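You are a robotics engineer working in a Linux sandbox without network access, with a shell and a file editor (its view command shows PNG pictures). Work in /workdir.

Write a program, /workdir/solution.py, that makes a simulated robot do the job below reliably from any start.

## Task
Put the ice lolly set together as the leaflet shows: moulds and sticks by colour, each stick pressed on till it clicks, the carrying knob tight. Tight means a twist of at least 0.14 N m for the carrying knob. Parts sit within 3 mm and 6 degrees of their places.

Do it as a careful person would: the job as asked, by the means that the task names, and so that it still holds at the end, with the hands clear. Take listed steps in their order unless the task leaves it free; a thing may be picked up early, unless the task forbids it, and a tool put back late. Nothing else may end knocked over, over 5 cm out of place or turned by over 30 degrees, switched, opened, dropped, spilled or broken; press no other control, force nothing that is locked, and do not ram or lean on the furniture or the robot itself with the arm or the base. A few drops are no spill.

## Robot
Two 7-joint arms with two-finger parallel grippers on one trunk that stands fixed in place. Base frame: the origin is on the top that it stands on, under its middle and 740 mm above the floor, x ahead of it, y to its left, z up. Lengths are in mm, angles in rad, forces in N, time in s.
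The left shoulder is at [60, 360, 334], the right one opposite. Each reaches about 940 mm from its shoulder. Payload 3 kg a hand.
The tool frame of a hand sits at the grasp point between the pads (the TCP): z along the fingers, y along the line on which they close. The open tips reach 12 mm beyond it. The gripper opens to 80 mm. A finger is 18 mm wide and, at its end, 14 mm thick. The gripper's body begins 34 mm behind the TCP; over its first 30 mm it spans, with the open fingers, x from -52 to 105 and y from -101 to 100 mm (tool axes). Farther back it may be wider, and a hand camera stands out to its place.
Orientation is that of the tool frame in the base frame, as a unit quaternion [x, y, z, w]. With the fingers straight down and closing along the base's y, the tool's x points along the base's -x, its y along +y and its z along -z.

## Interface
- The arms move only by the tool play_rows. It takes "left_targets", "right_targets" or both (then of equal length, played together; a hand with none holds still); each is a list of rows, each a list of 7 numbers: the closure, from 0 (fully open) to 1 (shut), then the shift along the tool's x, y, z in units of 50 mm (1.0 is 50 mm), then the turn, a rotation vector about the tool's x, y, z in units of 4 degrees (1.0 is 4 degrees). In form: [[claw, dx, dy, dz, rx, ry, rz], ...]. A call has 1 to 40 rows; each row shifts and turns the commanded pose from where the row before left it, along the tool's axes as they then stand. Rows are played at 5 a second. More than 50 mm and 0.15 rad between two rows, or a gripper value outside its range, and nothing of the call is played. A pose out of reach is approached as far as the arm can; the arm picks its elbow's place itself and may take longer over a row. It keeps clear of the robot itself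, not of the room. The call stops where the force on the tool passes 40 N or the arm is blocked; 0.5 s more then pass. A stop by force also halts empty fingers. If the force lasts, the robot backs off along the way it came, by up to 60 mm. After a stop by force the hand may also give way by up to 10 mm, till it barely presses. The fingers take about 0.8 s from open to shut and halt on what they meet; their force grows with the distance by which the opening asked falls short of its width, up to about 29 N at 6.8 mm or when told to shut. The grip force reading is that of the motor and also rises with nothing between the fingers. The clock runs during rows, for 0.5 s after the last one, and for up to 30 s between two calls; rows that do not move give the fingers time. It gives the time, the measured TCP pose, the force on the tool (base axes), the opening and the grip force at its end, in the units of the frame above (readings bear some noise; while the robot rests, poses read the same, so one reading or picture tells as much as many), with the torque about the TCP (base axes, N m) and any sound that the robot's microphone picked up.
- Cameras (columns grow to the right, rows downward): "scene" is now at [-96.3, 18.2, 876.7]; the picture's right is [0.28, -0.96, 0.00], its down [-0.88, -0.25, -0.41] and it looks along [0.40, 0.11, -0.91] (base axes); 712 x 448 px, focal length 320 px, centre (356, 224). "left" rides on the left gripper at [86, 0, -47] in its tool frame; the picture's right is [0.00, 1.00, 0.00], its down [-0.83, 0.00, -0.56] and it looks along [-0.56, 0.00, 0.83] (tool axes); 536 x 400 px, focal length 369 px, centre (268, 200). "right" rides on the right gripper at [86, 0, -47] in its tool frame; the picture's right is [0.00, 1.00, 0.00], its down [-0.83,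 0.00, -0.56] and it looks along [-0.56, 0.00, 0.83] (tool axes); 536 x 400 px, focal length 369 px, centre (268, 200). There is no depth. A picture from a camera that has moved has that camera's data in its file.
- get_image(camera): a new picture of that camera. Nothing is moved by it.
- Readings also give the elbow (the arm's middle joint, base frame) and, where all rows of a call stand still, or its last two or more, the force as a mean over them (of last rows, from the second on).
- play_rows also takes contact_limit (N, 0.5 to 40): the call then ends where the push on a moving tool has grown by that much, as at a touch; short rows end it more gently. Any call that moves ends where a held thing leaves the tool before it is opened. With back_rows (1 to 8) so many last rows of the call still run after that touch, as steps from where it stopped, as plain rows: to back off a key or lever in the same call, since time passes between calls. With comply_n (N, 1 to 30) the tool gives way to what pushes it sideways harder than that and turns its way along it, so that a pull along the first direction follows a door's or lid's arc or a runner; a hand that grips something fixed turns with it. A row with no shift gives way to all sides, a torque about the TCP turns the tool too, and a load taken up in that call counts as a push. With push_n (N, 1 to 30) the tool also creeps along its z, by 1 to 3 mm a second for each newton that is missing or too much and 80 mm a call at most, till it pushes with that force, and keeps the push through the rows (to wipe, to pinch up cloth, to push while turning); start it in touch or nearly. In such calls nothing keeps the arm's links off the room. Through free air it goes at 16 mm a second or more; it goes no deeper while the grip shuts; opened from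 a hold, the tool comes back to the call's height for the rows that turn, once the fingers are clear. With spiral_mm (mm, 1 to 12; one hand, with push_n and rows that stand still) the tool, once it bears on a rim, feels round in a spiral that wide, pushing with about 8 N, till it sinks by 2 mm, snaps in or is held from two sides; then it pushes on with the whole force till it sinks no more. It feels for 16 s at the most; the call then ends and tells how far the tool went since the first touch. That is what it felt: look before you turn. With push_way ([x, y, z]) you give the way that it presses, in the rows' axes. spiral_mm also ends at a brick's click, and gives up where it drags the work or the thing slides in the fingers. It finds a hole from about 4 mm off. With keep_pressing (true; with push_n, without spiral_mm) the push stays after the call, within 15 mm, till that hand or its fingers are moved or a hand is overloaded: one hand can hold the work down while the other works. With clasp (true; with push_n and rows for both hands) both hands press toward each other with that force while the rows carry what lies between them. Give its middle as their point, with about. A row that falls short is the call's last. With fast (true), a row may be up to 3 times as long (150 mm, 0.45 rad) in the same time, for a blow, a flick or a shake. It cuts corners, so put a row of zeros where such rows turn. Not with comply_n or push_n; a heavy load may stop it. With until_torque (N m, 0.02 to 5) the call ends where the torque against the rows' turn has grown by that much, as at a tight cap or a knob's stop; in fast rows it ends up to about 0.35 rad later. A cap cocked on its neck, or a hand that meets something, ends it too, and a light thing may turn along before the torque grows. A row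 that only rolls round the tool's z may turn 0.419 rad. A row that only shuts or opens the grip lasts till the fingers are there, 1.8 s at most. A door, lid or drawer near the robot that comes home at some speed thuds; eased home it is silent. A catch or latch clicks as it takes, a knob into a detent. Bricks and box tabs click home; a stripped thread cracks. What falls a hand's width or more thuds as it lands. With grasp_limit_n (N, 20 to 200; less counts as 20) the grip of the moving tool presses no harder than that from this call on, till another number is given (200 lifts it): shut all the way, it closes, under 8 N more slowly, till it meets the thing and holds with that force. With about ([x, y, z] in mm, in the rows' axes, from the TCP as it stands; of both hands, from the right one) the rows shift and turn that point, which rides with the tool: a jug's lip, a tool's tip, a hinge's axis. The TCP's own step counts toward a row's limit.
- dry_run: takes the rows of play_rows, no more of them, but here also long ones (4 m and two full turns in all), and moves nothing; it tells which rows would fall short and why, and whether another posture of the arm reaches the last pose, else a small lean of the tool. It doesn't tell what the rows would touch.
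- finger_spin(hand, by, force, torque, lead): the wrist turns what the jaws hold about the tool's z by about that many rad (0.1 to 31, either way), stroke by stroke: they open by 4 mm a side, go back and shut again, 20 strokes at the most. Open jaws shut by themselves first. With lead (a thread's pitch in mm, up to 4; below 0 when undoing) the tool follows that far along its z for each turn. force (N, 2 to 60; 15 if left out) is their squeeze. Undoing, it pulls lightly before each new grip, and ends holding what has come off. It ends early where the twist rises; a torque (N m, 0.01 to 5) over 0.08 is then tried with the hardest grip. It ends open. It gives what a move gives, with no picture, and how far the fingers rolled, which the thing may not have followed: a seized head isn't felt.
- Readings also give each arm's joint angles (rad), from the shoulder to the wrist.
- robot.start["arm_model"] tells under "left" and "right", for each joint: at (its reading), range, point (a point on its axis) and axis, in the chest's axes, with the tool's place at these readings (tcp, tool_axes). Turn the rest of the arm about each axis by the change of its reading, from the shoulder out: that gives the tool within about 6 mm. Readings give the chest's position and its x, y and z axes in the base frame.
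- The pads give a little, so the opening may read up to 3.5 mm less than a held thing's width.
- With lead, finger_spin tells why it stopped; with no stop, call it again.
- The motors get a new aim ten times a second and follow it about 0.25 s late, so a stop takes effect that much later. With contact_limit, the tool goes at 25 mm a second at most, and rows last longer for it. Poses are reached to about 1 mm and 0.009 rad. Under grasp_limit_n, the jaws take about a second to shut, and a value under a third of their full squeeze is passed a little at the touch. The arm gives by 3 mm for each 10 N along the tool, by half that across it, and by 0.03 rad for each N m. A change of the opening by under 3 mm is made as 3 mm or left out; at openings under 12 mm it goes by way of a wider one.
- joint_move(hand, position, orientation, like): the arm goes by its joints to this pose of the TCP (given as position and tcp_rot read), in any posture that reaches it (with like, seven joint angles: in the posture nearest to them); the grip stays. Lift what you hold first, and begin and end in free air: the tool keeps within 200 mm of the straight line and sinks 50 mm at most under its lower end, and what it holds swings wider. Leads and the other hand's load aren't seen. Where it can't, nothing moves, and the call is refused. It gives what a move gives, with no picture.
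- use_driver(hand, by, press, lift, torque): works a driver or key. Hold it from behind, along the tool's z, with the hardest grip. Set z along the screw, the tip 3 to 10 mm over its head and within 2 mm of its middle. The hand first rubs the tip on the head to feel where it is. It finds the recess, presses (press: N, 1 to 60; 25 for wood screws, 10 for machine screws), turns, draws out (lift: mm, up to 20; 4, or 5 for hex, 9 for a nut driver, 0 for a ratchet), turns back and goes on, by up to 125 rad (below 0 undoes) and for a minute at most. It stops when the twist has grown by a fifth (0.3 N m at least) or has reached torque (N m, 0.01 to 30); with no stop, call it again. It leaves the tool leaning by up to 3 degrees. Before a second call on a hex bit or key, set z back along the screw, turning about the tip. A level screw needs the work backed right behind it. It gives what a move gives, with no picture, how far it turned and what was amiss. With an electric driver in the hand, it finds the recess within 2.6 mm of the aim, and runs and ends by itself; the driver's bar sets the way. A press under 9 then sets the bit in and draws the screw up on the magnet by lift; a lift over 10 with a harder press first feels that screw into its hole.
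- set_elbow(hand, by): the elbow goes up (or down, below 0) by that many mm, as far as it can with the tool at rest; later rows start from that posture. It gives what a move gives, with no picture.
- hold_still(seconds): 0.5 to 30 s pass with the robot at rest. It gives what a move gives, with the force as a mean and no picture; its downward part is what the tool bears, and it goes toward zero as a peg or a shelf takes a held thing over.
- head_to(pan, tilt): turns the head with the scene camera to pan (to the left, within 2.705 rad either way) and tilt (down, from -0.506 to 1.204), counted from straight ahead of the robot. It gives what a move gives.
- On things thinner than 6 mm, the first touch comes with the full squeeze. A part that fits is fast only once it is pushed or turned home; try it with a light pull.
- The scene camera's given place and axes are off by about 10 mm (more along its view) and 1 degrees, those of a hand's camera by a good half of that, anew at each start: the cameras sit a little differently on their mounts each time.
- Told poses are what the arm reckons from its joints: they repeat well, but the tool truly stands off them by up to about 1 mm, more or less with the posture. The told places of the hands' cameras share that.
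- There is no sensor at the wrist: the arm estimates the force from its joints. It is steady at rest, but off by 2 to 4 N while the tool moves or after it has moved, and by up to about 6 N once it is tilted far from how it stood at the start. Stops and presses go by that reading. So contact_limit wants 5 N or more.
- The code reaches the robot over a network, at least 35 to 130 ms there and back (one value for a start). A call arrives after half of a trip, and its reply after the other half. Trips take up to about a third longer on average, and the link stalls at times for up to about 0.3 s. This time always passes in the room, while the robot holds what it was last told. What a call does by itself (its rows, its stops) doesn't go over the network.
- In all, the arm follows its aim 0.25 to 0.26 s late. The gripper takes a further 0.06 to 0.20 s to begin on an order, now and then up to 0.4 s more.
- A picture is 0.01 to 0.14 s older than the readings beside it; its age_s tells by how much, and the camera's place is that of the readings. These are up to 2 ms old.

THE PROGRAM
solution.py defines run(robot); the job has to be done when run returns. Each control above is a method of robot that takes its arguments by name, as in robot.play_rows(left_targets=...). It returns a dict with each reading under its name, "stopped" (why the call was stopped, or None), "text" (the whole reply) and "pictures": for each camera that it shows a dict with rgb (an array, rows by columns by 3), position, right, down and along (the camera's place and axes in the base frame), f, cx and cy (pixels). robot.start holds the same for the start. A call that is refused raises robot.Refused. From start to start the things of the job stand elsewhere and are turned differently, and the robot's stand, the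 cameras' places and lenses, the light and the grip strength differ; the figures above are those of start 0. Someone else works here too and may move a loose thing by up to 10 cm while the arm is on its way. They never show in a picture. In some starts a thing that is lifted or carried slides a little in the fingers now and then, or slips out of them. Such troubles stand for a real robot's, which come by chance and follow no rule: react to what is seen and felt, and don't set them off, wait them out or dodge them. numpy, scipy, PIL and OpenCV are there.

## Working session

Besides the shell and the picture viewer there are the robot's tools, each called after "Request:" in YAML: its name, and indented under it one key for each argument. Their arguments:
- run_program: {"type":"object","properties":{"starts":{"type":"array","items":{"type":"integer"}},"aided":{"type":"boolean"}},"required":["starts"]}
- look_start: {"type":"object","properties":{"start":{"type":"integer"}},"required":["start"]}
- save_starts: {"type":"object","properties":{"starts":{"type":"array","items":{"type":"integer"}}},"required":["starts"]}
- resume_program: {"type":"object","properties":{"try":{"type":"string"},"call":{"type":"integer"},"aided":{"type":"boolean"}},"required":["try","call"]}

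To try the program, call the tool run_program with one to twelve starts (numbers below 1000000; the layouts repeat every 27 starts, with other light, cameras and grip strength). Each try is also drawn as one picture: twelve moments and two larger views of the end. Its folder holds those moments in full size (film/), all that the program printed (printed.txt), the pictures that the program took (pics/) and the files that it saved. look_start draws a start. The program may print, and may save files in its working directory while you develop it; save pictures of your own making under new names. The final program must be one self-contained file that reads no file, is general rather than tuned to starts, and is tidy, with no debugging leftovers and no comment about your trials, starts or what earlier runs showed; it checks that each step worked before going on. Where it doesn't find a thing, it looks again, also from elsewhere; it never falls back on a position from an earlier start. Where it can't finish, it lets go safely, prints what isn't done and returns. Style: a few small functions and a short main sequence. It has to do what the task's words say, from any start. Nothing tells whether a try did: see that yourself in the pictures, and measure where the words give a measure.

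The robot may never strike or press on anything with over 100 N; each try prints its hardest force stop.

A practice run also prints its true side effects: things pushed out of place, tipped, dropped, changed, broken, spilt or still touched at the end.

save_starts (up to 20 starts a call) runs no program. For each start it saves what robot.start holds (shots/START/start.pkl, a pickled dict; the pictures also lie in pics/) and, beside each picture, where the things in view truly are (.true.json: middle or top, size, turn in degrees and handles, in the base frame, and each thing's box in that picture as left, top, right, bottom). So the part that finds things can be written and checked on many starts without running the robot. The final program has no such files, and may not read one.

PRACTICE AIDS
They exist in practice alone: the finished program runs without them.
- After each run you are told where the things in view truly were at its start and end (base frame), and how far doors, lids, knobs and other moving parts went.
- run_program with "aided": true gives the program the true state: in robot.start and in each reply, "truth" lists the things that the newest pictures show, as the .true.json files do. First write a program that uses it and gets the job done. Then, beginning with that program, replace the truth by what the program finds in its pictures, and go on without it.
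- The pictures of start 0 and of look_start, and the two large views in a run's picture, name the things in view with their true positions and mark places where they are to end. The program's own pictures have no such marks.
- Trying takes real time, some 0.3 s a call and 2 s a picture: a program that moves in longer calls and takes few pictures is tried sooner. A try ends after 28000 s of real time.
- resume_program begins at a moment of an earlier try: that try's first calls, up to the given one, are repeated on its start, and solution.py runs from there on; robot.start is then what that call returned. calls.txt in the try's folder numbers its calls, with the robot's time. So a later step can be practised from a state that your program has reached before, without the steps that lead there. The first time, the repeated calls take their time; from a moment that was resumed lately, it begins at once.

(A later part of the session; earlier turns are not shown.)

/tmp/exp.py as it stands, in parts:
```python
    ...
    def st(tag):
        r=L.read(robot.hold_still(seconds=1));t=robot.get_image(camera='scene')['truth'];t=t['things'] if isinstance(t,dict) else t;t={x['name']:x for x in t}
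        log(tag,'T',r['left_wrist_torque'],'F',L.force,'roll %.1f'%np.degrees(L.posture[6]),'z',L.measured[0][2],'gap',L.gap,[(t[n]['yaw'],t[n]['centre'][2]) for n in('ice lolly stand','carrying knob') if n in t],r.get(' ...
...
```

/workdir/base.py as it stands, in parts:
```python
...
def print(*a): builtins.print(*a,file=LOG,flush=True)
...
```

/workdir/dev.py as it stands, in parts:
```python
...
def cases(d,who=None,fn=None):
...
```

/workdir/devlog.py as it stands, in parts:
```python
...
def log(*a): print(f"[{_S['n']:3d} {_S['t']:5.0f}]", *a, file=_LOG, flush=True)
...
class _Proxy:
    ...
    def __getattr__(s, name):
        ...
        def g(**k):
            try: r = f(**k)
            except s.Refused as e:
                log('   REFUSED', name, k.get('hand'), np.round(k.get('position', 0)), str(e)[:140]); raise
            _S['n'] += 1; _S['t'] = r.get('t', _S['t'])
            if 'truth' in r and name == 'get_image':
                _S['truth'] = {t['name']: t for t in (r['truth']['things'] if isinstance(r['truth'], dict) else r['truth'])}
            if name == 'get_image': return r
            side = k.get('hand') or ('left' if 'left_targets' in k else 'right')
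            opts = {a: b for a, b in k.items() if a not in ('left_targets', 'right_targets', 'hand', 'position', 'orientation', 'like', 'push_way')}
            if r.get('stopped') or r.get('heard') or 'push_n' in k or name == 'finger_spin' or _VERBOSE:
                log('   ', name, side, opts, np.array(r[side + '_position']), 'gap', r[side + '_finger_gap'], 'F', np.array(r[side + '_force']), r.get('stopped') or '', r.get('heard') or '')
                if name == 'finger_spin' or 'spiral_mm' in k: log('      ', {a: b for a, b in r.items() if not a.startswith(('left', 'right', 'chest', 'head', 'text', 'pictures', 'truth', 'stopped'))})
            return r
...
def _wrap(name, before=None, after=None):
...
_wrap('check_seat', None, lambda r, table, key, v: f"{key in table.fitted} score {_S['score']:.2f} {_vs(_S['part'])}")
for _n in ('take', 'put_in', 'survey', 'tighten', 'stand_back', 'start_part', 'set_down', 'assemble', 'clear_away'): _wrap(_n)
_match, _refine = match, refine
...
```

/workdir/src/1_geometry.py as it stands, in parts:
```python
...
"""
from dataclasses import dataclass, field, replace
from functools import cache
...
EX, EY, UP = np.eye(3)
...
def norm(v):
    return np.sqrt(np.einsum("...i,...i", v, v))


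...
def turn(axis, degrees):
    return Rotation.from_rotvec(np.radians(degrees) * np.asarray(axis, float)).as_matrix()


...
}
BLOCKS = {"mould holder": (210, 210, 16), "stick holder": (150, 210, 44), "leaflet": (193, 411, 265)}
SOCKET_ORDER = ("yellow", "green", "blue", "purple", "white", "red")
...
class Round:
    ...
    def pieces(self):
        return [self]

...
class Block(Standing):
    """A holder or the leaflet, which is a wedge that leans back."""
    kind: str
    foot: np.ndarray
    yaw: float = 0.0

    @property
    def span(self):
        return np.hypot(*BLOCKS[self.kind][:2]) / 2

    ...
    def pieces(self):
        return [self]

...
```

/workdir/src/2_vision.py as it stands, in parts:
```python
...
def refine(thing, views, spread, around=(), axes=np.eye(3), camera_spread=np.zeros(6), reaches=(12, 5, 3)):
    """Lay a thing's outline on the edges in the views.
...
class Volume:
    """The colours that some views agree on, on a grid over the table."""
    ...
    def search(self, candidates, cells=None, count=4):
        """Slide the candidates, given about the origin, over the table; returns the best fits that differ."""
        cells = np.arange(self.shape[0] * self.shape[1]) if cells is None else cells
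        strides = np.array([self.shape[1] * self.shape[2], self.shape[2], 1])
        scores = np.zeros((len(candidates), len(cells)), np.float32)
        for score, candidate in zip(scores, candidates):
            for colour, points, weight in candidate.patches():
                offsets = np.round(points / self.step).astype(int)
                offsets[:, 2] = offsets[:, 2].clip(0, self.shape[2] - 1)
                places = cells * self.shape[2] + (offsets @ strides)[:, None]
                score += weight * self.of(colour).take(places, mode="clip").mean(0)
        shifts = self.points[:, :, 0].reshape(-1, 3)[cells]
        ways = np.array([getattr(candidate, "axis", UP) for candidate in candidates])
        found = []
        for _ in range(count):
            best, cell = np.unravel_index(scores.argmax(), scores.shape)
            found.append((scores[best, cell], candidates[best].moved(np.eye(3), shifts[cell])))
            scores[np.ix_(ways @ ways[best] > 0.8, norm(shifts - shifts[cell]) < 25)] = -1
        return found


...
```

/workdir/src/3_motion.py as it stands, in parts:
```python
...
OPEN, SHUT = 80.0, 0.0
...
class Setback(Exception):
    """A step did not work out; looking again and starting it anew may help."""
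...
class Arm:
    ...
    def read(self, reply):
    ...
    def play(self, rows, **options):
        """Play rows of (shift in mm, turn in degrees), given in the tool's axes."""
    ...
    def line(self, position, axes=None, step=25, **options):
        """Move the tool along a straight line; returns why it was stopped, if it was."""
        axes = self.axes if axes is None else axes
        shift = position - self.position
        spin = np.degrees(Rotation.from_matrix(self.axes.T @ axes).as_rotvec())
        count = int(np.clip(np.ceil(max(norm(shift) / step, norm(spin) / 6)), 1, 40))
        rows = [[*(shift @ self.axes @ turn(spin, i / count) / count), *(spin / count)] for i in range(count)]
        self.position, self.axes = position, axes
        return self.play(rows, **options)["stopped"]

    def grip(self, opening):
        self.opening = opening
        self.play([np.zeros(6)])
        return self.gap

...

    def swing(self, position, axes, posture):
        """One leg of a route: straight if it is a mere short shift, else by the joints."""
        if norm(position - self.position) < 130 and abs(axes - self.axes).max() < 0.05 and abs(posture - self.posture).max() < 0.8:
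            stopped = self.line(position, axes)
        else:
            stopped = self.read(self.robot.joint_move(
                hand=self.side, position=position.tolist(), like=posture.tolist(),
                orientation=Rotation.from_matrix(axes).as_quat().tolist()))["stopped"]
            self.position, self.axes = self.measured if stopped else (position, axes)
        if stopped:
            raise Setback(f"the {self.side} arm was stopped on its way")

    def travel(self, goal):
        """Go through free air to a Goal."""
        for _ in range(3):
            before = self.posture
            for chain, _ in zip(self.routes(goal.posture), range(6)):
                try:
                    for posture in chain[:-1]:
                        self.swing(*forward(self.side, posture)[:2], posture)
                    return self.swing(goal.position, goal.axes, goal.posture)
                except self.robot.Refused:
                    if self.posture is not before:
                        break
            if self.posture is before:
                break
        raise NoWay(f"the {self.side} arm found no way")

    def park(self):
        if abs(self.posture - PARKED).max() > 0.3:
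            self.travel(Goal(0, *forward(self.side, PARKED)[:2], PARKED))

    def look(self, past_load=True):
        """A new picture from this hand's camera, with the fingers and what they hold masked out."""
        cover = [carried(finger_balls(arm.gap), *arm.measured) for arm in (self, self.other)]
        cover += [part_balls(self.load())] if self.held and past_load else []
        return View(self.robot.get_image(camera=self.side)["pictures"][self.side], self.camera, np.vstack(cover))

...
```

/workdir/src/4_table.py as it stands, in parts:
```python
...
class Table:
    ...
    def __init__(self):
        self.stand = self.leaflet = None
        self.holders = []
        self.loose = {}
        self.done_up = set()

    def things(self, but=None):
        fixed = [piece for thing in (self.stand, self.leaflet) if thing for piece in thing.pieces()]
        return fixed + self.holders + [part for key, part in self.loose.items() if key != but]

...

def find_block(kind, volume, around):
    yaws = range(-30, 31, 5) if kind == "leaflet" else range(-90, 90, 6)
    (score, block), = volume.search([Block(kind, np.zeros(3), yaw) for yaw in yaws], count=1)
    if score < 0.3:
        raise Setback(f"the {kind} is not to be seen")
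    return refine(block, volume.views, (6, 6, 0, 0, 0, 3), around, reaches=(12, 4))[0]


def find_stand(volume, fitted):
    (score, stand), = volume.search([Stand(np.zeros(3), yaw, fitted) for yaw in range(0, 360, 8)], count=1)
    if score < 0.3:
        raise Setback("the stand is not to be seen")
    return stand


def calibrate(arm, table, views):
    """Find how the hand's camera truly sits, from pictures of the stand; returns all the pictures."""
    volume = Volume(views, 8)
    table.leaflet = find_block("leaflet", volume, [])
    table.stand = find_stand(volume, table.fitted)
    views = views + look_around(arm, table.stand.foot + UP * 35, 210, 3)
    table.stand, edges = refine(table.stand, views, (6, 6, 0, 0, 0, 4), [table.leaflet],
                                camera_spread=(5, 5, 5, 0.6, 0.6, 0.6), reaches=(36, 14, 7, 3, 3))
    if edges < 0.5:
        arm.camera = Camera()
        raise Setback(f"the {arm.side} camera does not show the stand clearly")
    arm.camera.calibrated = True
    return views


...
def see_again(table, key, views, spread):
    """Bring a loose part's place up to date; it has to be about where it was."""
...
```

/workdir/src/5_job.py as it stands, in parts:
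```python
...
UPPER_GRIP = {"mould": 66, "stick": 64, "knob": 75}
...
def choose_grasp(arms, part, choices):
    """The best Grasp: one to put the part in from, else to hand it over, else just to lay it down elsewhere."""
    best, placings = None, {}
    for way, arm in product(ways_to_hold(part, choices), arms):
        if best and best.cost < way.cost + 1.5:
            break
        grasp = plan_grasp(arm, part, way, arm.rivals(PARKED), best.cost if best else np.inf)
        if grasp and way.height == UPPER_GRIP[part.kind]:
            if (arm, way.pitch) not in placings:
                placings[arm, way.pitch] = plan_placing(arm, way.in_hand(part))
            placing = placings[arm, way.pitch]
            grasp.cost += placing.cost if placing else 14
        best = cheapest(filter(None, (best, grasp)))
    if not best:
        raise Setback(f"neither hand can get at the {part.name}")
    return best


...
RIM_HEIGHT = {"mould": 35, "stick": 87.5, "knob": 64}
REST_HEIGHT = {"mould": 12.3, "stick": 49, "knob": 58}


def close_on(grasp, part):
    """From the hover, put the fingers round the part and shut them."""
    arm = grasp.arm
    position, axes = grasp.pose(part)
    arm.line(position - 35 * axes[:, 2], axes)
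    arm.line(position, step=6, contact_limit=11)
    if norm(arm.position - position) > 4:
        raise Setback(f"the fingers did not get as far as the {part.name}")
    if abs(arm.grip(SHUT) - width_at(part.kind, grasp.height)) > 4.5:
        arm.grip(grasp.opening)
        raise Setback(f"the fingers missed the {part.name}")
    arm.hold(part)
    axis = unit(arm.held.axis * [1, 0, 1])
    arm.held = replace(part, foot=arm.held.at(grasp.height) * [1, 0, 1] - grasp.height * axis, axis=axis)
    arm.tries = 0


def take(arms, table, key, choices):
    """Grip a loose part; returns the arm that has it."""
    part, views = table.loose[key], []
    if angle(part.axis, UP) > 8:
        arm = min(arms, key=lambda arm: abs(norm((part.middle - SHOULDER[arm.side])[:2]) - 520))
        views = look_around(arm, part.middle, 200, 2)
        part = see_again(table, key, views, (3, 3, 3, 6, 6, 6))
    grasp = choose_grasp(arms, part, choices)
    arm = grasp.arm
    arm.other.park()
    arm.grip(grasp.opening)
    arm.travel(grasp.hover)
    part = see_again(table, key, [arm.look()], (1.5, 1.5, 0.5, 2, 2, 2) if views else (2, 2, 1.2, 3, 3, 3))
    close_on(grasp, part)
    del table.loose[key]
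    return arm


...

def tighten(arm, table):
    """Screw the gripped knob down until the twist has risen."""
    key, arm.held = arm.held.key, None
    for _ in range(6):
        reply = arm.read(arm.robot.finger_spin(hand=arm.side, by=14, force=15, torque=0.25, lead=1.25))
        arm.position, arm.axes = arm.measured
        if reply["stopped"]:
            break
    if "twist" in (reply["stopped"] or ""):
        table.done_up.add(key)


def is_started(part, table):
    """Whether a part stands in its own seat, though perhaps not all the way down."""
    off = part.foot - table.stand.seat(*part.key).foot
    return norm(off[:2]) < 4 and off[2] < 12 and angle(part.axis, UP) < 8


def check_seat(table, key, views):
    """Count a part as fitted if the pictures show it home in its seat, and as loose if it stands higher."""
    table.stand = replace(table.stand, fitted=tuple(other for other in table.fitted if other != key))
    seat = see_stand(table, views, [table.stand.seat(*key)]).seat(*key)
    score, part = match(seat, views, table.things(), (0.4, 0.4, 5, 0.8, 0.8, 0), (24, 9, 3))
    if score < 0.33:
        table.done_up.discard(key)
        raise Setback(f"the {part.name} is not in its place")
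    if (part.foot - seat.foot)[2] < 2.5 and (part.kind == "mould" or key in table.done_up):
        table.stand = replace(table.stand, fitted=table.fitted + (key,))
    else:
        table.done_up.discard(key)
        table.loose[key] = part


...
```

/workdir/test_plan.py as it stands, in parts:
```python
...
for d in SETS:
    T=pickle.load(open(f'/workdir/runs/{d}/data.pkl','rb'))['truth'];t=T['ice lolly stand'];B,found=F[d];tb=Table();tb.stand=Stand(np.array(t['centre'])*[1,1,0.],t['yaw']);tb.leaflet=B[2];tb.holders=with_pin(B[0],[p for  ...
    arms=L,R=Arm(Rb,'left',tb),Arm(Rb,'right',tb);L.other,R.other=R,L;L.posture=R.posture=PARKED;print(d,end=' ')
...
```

View /workdir/v/a.png

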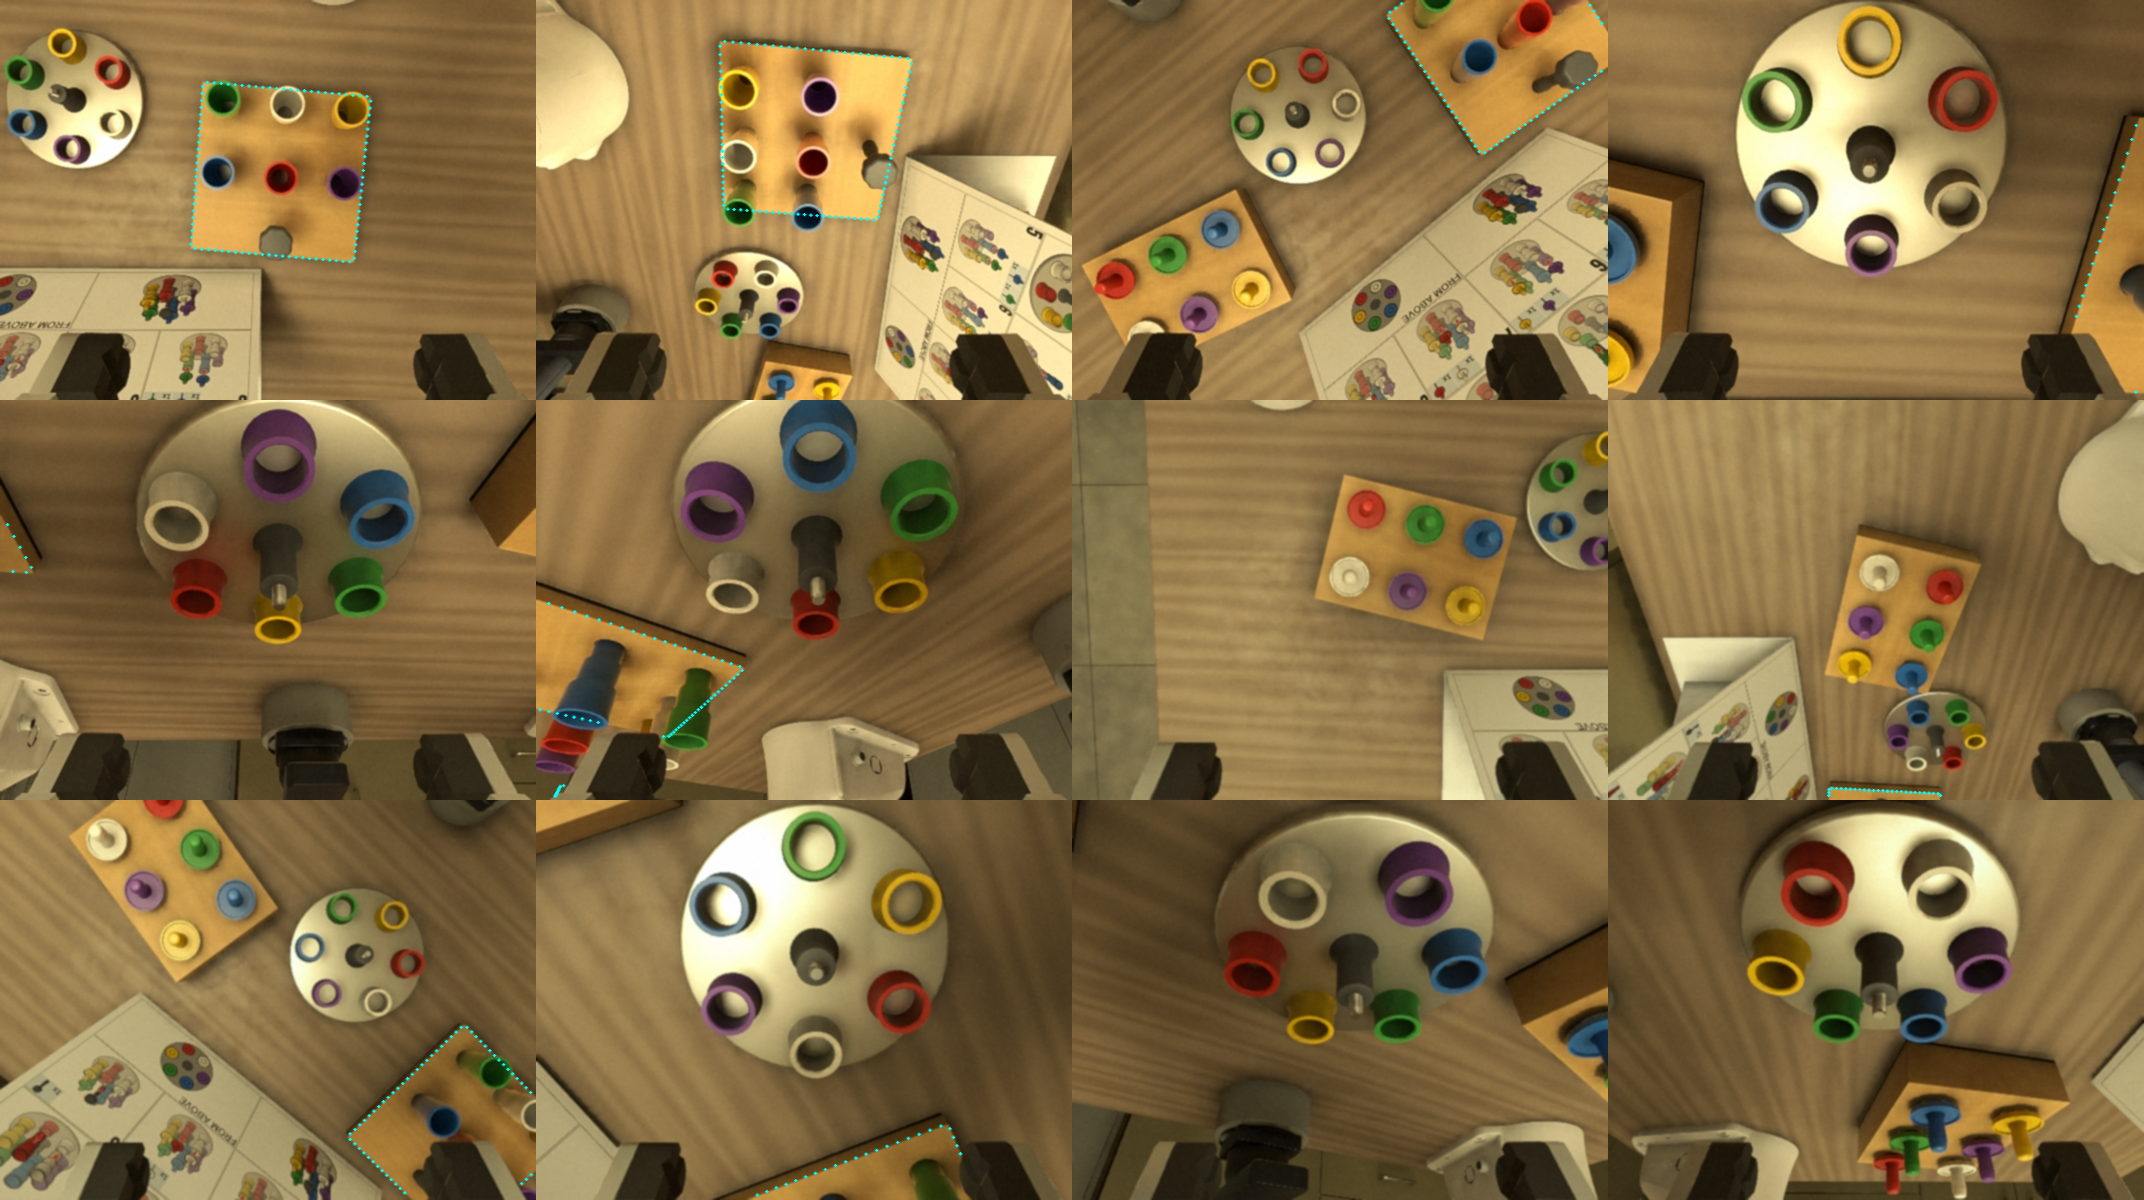

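```bash
cd /workdir; python - <<'E'
s=open('src/1_geometry.py').read()
s=s.replace('''BLOCKS = {"mould holder": (210, 210, 16), "stick holder": (150, 210, 44), "leaflet": (193, 411, 265)}''','''BLOCKS = {"mould holder": (210, 210, 16), "stick holder": (150, 210, 44), "leaflet": (193, 411, 265),
          "counter": (500, 1000, 450)}''')
s=s.replace('"""A holder or the leaflet, which is a wedge that leans back."""','"""A holder, the counter with all that is on it, or the leaflet, which is a wedge that leans back."""')
open('src/1_geometry.py','w').write(s)

s=open('src/2_vision.py').read()
s=s.replace('''        cells = np.arange(self.shape[0] * self.shape[1]) if cells is None else cells
''','''        if cells is None:
            cells = np.flatnonzero((abs(self.points[:, :, 0, 1]) < 540) & (self.points[:, :, 0, 0] > 90))
''')
open('src/2_vision.py','w').write(s)

s=open('src/3_motion.py').read()
s=s.replace('''        """Move the tool along a straight line; returns why it was stopped, if it was."""''','''        """Move the tool along a straight line; only a touch that is asked for may stop it."""''')
s=s.replace('''        return self.play(rows, **options)["stopped"]
''','''        stopped = self.play(rows, **options)["stopped"]
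        if stopped and ("contact_limit" not in options or "blocked" in stopped):
            raise Setback(f"the {self.side} arm was stopped: {stopped}")
''')
a=s.index("    def swing(");b=s.index("    def travel(")
s=s[:a]+'''    def swing(self, position, axes, posture):
        """One leg of a route: straight if it is a mere short shift, else by the joints."""
        unturned = abs(axes - self.axes).max() < 0.05 and abs(posture - self.posture).max() < 0.8
        if unturned and norm(position - self.position) < 130:
            return self.line(position, axes)
        reply = self.robot.joint_move(hand=self.side, position=position.tolist(), like=posture.tolist(),
                                      orientation=Rotation.from_matrix(axes).as_quat().tolist())
        self.position, self.axes = position, axes
        if self.read(reply)["stopped"]:
            self.position, self.axes = self.measured
            raise Setback(f"the {self.side} arm was stopped: {reply['stopped']}")

'''+s[b:]
open('src/3_motion.py','w').write(s)

s=open('src/4_table.py').read()
s=s.replace('''        self.stand = self.leaflet = None
''','''        self.stand = self.leaflet = self.counter = None
''').replace('''        self.done_up = set()
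''','''        self.done_up = set()
        self.misses = Counter()
''').replace("for thing in (self.stand, self.leaflet) if thing","for thing in (self.stand, self.leaflet, self.counter) if thing")
a=s.index("def find_block(");b=s.index("def find_stand(")
s=s[:a]+'''def find_block(kind, volume, around):
    yaws = range(-30, 31, 5) if kind == "leaflet" else range(-90, 90, 6)
    fits = []
    for colours, guess in volume.search([Block(kind, np.zeros(3), yaw) for yaw in yaws], count=5):
        block, edges = refine(guess, volume.views, (6, 6, 0, 0, 0, 3), around, reaches=(12, 4))
        fits.append((colours * edges, block))
    score, block = max(fits, key=lambda fit: fit[0])
    if score < 0.1:
        raise Setback(f"the {kind} is not to be seen")
    return block


def find_leaflet(table, volume):
    """The leaflet stands at the table's far edge, so all that is behind it is out of bounds."""
    table.leaflet = find_block("leaflet", volume, [])
    table.counter = table.counter or Block("counter", table.leaflet.foot + EX * (115 + BLOCKS["counter"][0] / 2))


'''+s[b:]
s=s.replace('''    table.leaflet = find_block("leaflet", volume, [])
    table.stand =''','''    find_leaflet(table, volume)
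    table.stand =''')
open('src/4_table.py','w').write(s)

s=open('src/1_geometry.py').read()
s=s.replace("from dataclasses","from collections import Counter\nfrom dataclasses")
open('src/1_geometry.py','w').write(s)

s=open('src/5_job.py').read()
s=s.replace('''        if grasp and way.height == UPPER_GRIP[part.kind]:
''','''        if grasp:
            grasp.cost += 2 * arm.table.misses[part.key, arm.side, way.height, way.pitch]
        if grasp and way.height == UPPER_GRIP[part.kind]:
''')
s=s.replace('''    arm = grasp.arm
    arm.other.park()
    arm.grip(grasp.opening)
    arm.travel(grasp.hover)
    part = see_again(table, key, [arm.look()], (1.5, 1.5, 0.5, 2, 2, 2) if views else (2, 2, 1.2, 3, 3, 3))
    close_on(grasp, part)
''','''    arm = grasp.arm
    try:
        arm.other.park()
        arm.grip(grasp.opening)
        arm.travel(grasp.hover)
        close_on(grasp, see_again(table, key, views + [arm.look()], (2, 2, 1.2, 3, 3, 3)))
    except Setback:
        table.misses[key, arm.side, grasp.height, grasp.pitch] += 1
        raise
''').replace("see_again(table, key, views + [arm.look()], (2, 2, 1.2, 3, 3, 3))","see_again(table, key, [arm.look()], (1.5, 1.5, 0.5, 2, 2, 2) if views else (2, 2, 1.2, 3, 3, 3))")
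a=s.index("def tighten(");b=s.index("def is_started(")
s=s[:a]+'''def measure_twist(arm):
    """Wind the knob up a little; the twist (N m) is what the wrist is relieved of when the fingers open."""
    opening = arm.gap
    arm.opening = opening
    arm.line(arm.position, arm.axes @ turn(UP, -7))
    arm.grip(SHUT)
    arm.line(arm.position, arm.axes @ turn(UP, 7))
    wound = arm.read(arm.robot.hold_still(seconds=1))[arm.side + "_wrist_torque"][2]
    arm.grip(opening)
    return wound - arm.read(arm.robot.hold_still(seconds=1))[arm.side + "_wrist_torque"][2]


def tighten(arm, table):
    """Screw the gripped knob down until it is measured to be tight."""
    key, arm.held = arm.held.key, None
    for _ in range(7):
        reply = arm.read(arm.robot.finger_spin(hand=arm.side, by=14, force=15, torque=0.25, lead=1.25))
        arm.position, arm.axes = arm.measured
        if reply["stopped"] and measure_twist(arm) > 1.4 * TIGHT:
            return table.done_up.add(key)


'''+s[b:]
s=s.replace("< 2.5 and (part.kind","< 3.8 and (part.kind").replace('''REST_HEIGHT = {"mould": 12.3, "stick": 49, "knob": 58}
''','''REST_HEIGHT = {"mould": 12.3, "stick": 49, "knob": 58}
TIGHT = 0.14
''')
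open('src/5_job.py','w').write(s)
s=open('devlog.py').read()
s=s.replace("for _n in (","_wrap('measure_twist', None, lambda r, *a: f'{r:.2f}')\n_wrap('find_block', None, lambda r, *a: f'{r.kind} {r.foot} {r.yaw:.0f}')\nfor _n in (")
s=s.replace("if r.get('stopped') or r.get('heard')","if name != 'hold_still' and (r.get('stopped') or r.get('heard')").replace("or _VERBOSE:\n                log('   ', name, side","or _VERBOSE):\n                log('   ', name, side")
open('devlog.py','w').write(s)
E
sed -i "s/tb.leaflet=B\[2\];/tb.leaflet=B[2];tb.counter=Block('counter',B[2].foot+EX*365);/" test_plan.py; ./build.sh devlog.py; time python test_plan.py
cat > /tmp/g.py <<'E'
exec(open('/workdir/dev.py').read())
for f in ('3_motion','4_table','5_job'): exec(compile(open(f'/workdir/src/{f}.py').read(),f,'exec'))
for d in ('018_start3','018_start1'):
  for c in cases(d,['take_stock'],'refine'):
    V=c['a'][1];vol=Volume(V,8);st=c['r'][0]
    for k in ('mould holder','stick holder','leaflet'):
        out=[]
        for sc,b in vol.search([Block(k,np.zeros(3),y) for y in (range(-90,90,6) if k!='leaflet' else range(-30,31,5))],count=5):
            b,e=refine(b,V,(6,6,0,0,0,3),st.pieces(),reaches=(12,4));out.append(f'{sc:.2f}*{e:.2f}@{b.foot[0]:.0f},{b.foot[1]:.0f}')
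        print(d,len(V),k,*out)
E
python /tmp/g.py
```

```text
014_start0 mb:r30/4.5 (3s) mg:r30/5.8 (4s) mp:r0/2.3  my:r-15/4.4  mw:r-15/3.3  mr:r0/1.6  sb:l0/3.3  sg:r30/5.4 (5s) sp:l0/2.2  sy:r15/3.1  sw:l0/2.6  sr:l-15/4.6  kg:l-90/8.5[h32 z22 meet 1.4]  
014_start38 mb:r0/3.1  mg:r0/1.4  mp:l15/2.8  my:r-15/3.1  mw:r0/1.4  mr:r0/1.4  sb:l-90/13.2d7[h23 z37 meet 1.3] (7s) sg:r0/2.3  sp:r0/1.7  sy:r0/1.6  sw:r0/1.6  sr:l-105/7.1[h17 z14 meet 1.2]  kg:l-105/10.1d7[h22 z7 meet 1.2] (4s) 
014_start45 mb:r0/1.2  mg:r0/1.4  mp:r0/1.5  my:r15/3.2  mw:r0/2.1  mr:l15/3.3  sb:l0/1.7  sg:l0/1.7  sp:l0/1.9  sy:l0/1.7  sw:r-105/6.9[h17 z18 meet 1.3]  <<neither hand can get at the red stick>> (4s) kg:l-75/9.2d4[h32 z8 meet 1.6] (3s) 
014_start22 mb:r0/1.4  mg:r0/2.1  mp:r0/1.4  my:r0/2.7d4  mw:r0/1.4  mr:r0/1.4  sb:l0/1.7  sg:l0/1.7  sp:l0/1.7  sy:l0/1.7  sw:r-135/7.9[h17 z19 meet 1.3]  sr:r-135/8.6[h17 z38 meet 1.3]  kg:r-105/9.4d4[h12 z6 meet 1.2] (4s) 
014_start53 mb:l0/1.6  mg:r0/1.3  mp:r0/2.1  my:r0/1.5  mw:r0/1.4  mr:r0/1.4  sb:l0/1.6  sg:l0/1.6  sp:r0/1.6  sy:l0/1.6  sw:r30/4.6  sr:l-105/7.3[h17 z14 meet 1.2]  kg:l-15/7.9d4  
014_start15 mb:r0/3.8  mg:r0/1.5  mp:r30/5.8 (4s) my:r-30/6.0  mw:r-15/5.8  mr:r0/2.9  sb:l15/4.6 (4s) sg:l-15/4.0  sp:l15/4.1  sy:l-105/7.6[h17 z15 meet 1.4]  sw:l0/2.3  sr:l0/2.0  kg:r-15/3.1  
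018_start3 12 mould holder 0.58*0.68@344,293 0.38*0.47@367,291 0.37*0.18@350,-193 0.32*0.14@301,-180 0.32*0.68@344,293
018_start3 12 stick holder 0.51*0.67@322,-199 0.45*0.24@367,277 0.43*0.21@341,327 0.40*0.33@335,-148 0.38*0.36@343,-236
018_start3 12 leaflet 0.70*0.54@566,59 0.51*0.46@566,14 0.51*0.49@566,78 0.45*0.40@566,-72 0.43*0.49@566,159
018_start3 18 mould holder 0.62*0.70@343,293 0.39*0.19@350,-196 0.38*0.43@371,291 0.33*0.70@343,293 0.32*0.15@296,-189
018_start3 18 stick holder 0.52*0.68@322,-199 0.49*0.21@368,296 0.44*0.21@341,328 0.40*0.35@343,-236 0.39*0.33@334,-153
018_start3 18 leaflet 0.71*0.53@566,60 0.55*0.45@566,12 0.52*0.46@566,79 0.46*0.40@566,-61 0.45*0.43@566,151
018_start1 12 mould holder 0.65*0.70@403,311 0.39*0.44@443,311 0.38*0.26@439,-180 0.34*0.34@403,288 0.34*0.19@390,-178
018_start1 12 stick holder 0.57*0.71@410,-192 0.52*0.27@423,295 0.43*0.31@413,-135 0.42*0.28@405,332 0.39*0.35@437,-224
018_start1 12 leaflet 0.72*0.55@618,60 0.59*0.53@618,68 0.57*0.52@618,42 0.53*0.49@618,112 0.52*0.49@618,17
018_start1 18 mould holder 0.68*0.72@403,311 0.40*0.25@439,-185 0.38*0.43@444,311 0.36*0.20@390,-178 0.34*0.37@403,292
018_start1 18 stick holder 0.59*0.73@410,-192 0.52*0.24@422,315 0.45*0.20@393,344 0.43*0.34@413,-140 0.41*0.39@437,-224
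018_start1 18 leaflet 0.72*0.54@618,53 0.67*0.55@618,52 0.56*0.47@618,2 0.54*0.50@618,73 0.49*0.13@658,50
018_start1 6 mould holder 0.73*0.77@403,311 0.42*0.42@444,311 0.36*0.45@419,311 0.35*0.36@402,355 0.35*0.38@403,287
018_start1 6 stick holder 0.64*0.76@410,-192 0.54*0.30@423,295 0.49*0.28@405,344 0.45*0.39@406,265 0.45*0.34@375,295
018_start1 6 leaflet 0.68*0.63@618,60 0.56*0.60@618,68 0.55*0.57@618,42 0.49*0.53@619,112 0.48*0.53@618,4
018_start1 6 mould holder 0.77*0.77@403,310 0.42*0.43@444,311 0.42*0.24@389,-192 0.41*0.26@438,-196 0.37*0.49@412,311
018_start1 6 stick holder 0.79*0.77@410,-191 0.52*0.27@423,295 0.52*0.28@405,343 0.49*0.34@376,295 0.48*0.38@406,265
018_start1 6 leaflet 0.67*0.61@619,60 0.57*0.58@619,68 0.55*0.55@619,42 0.47*0.51@619,113 0.46*0.52@619,-5
real	1m38.387s
user	1m36.735s
sys	0m0.549s
```

```bash
cd /workdir && wc -l src/*.py && cat build.sh
```

```text
  425 src/1_geometry.py
  320 src/2_vision.py
  231 src/3_motion.py
  172 src/4_table.py
  392 src/5_job.py
 1540 total
#!/bin/bash
# build.sh [dev]  -> solution.py
cd /workdir; cat src/[1-9]_*.py > solution.py
[ -n "$1" ] && cat "$1" >> solution.py
python -m py_compile solution.py
```

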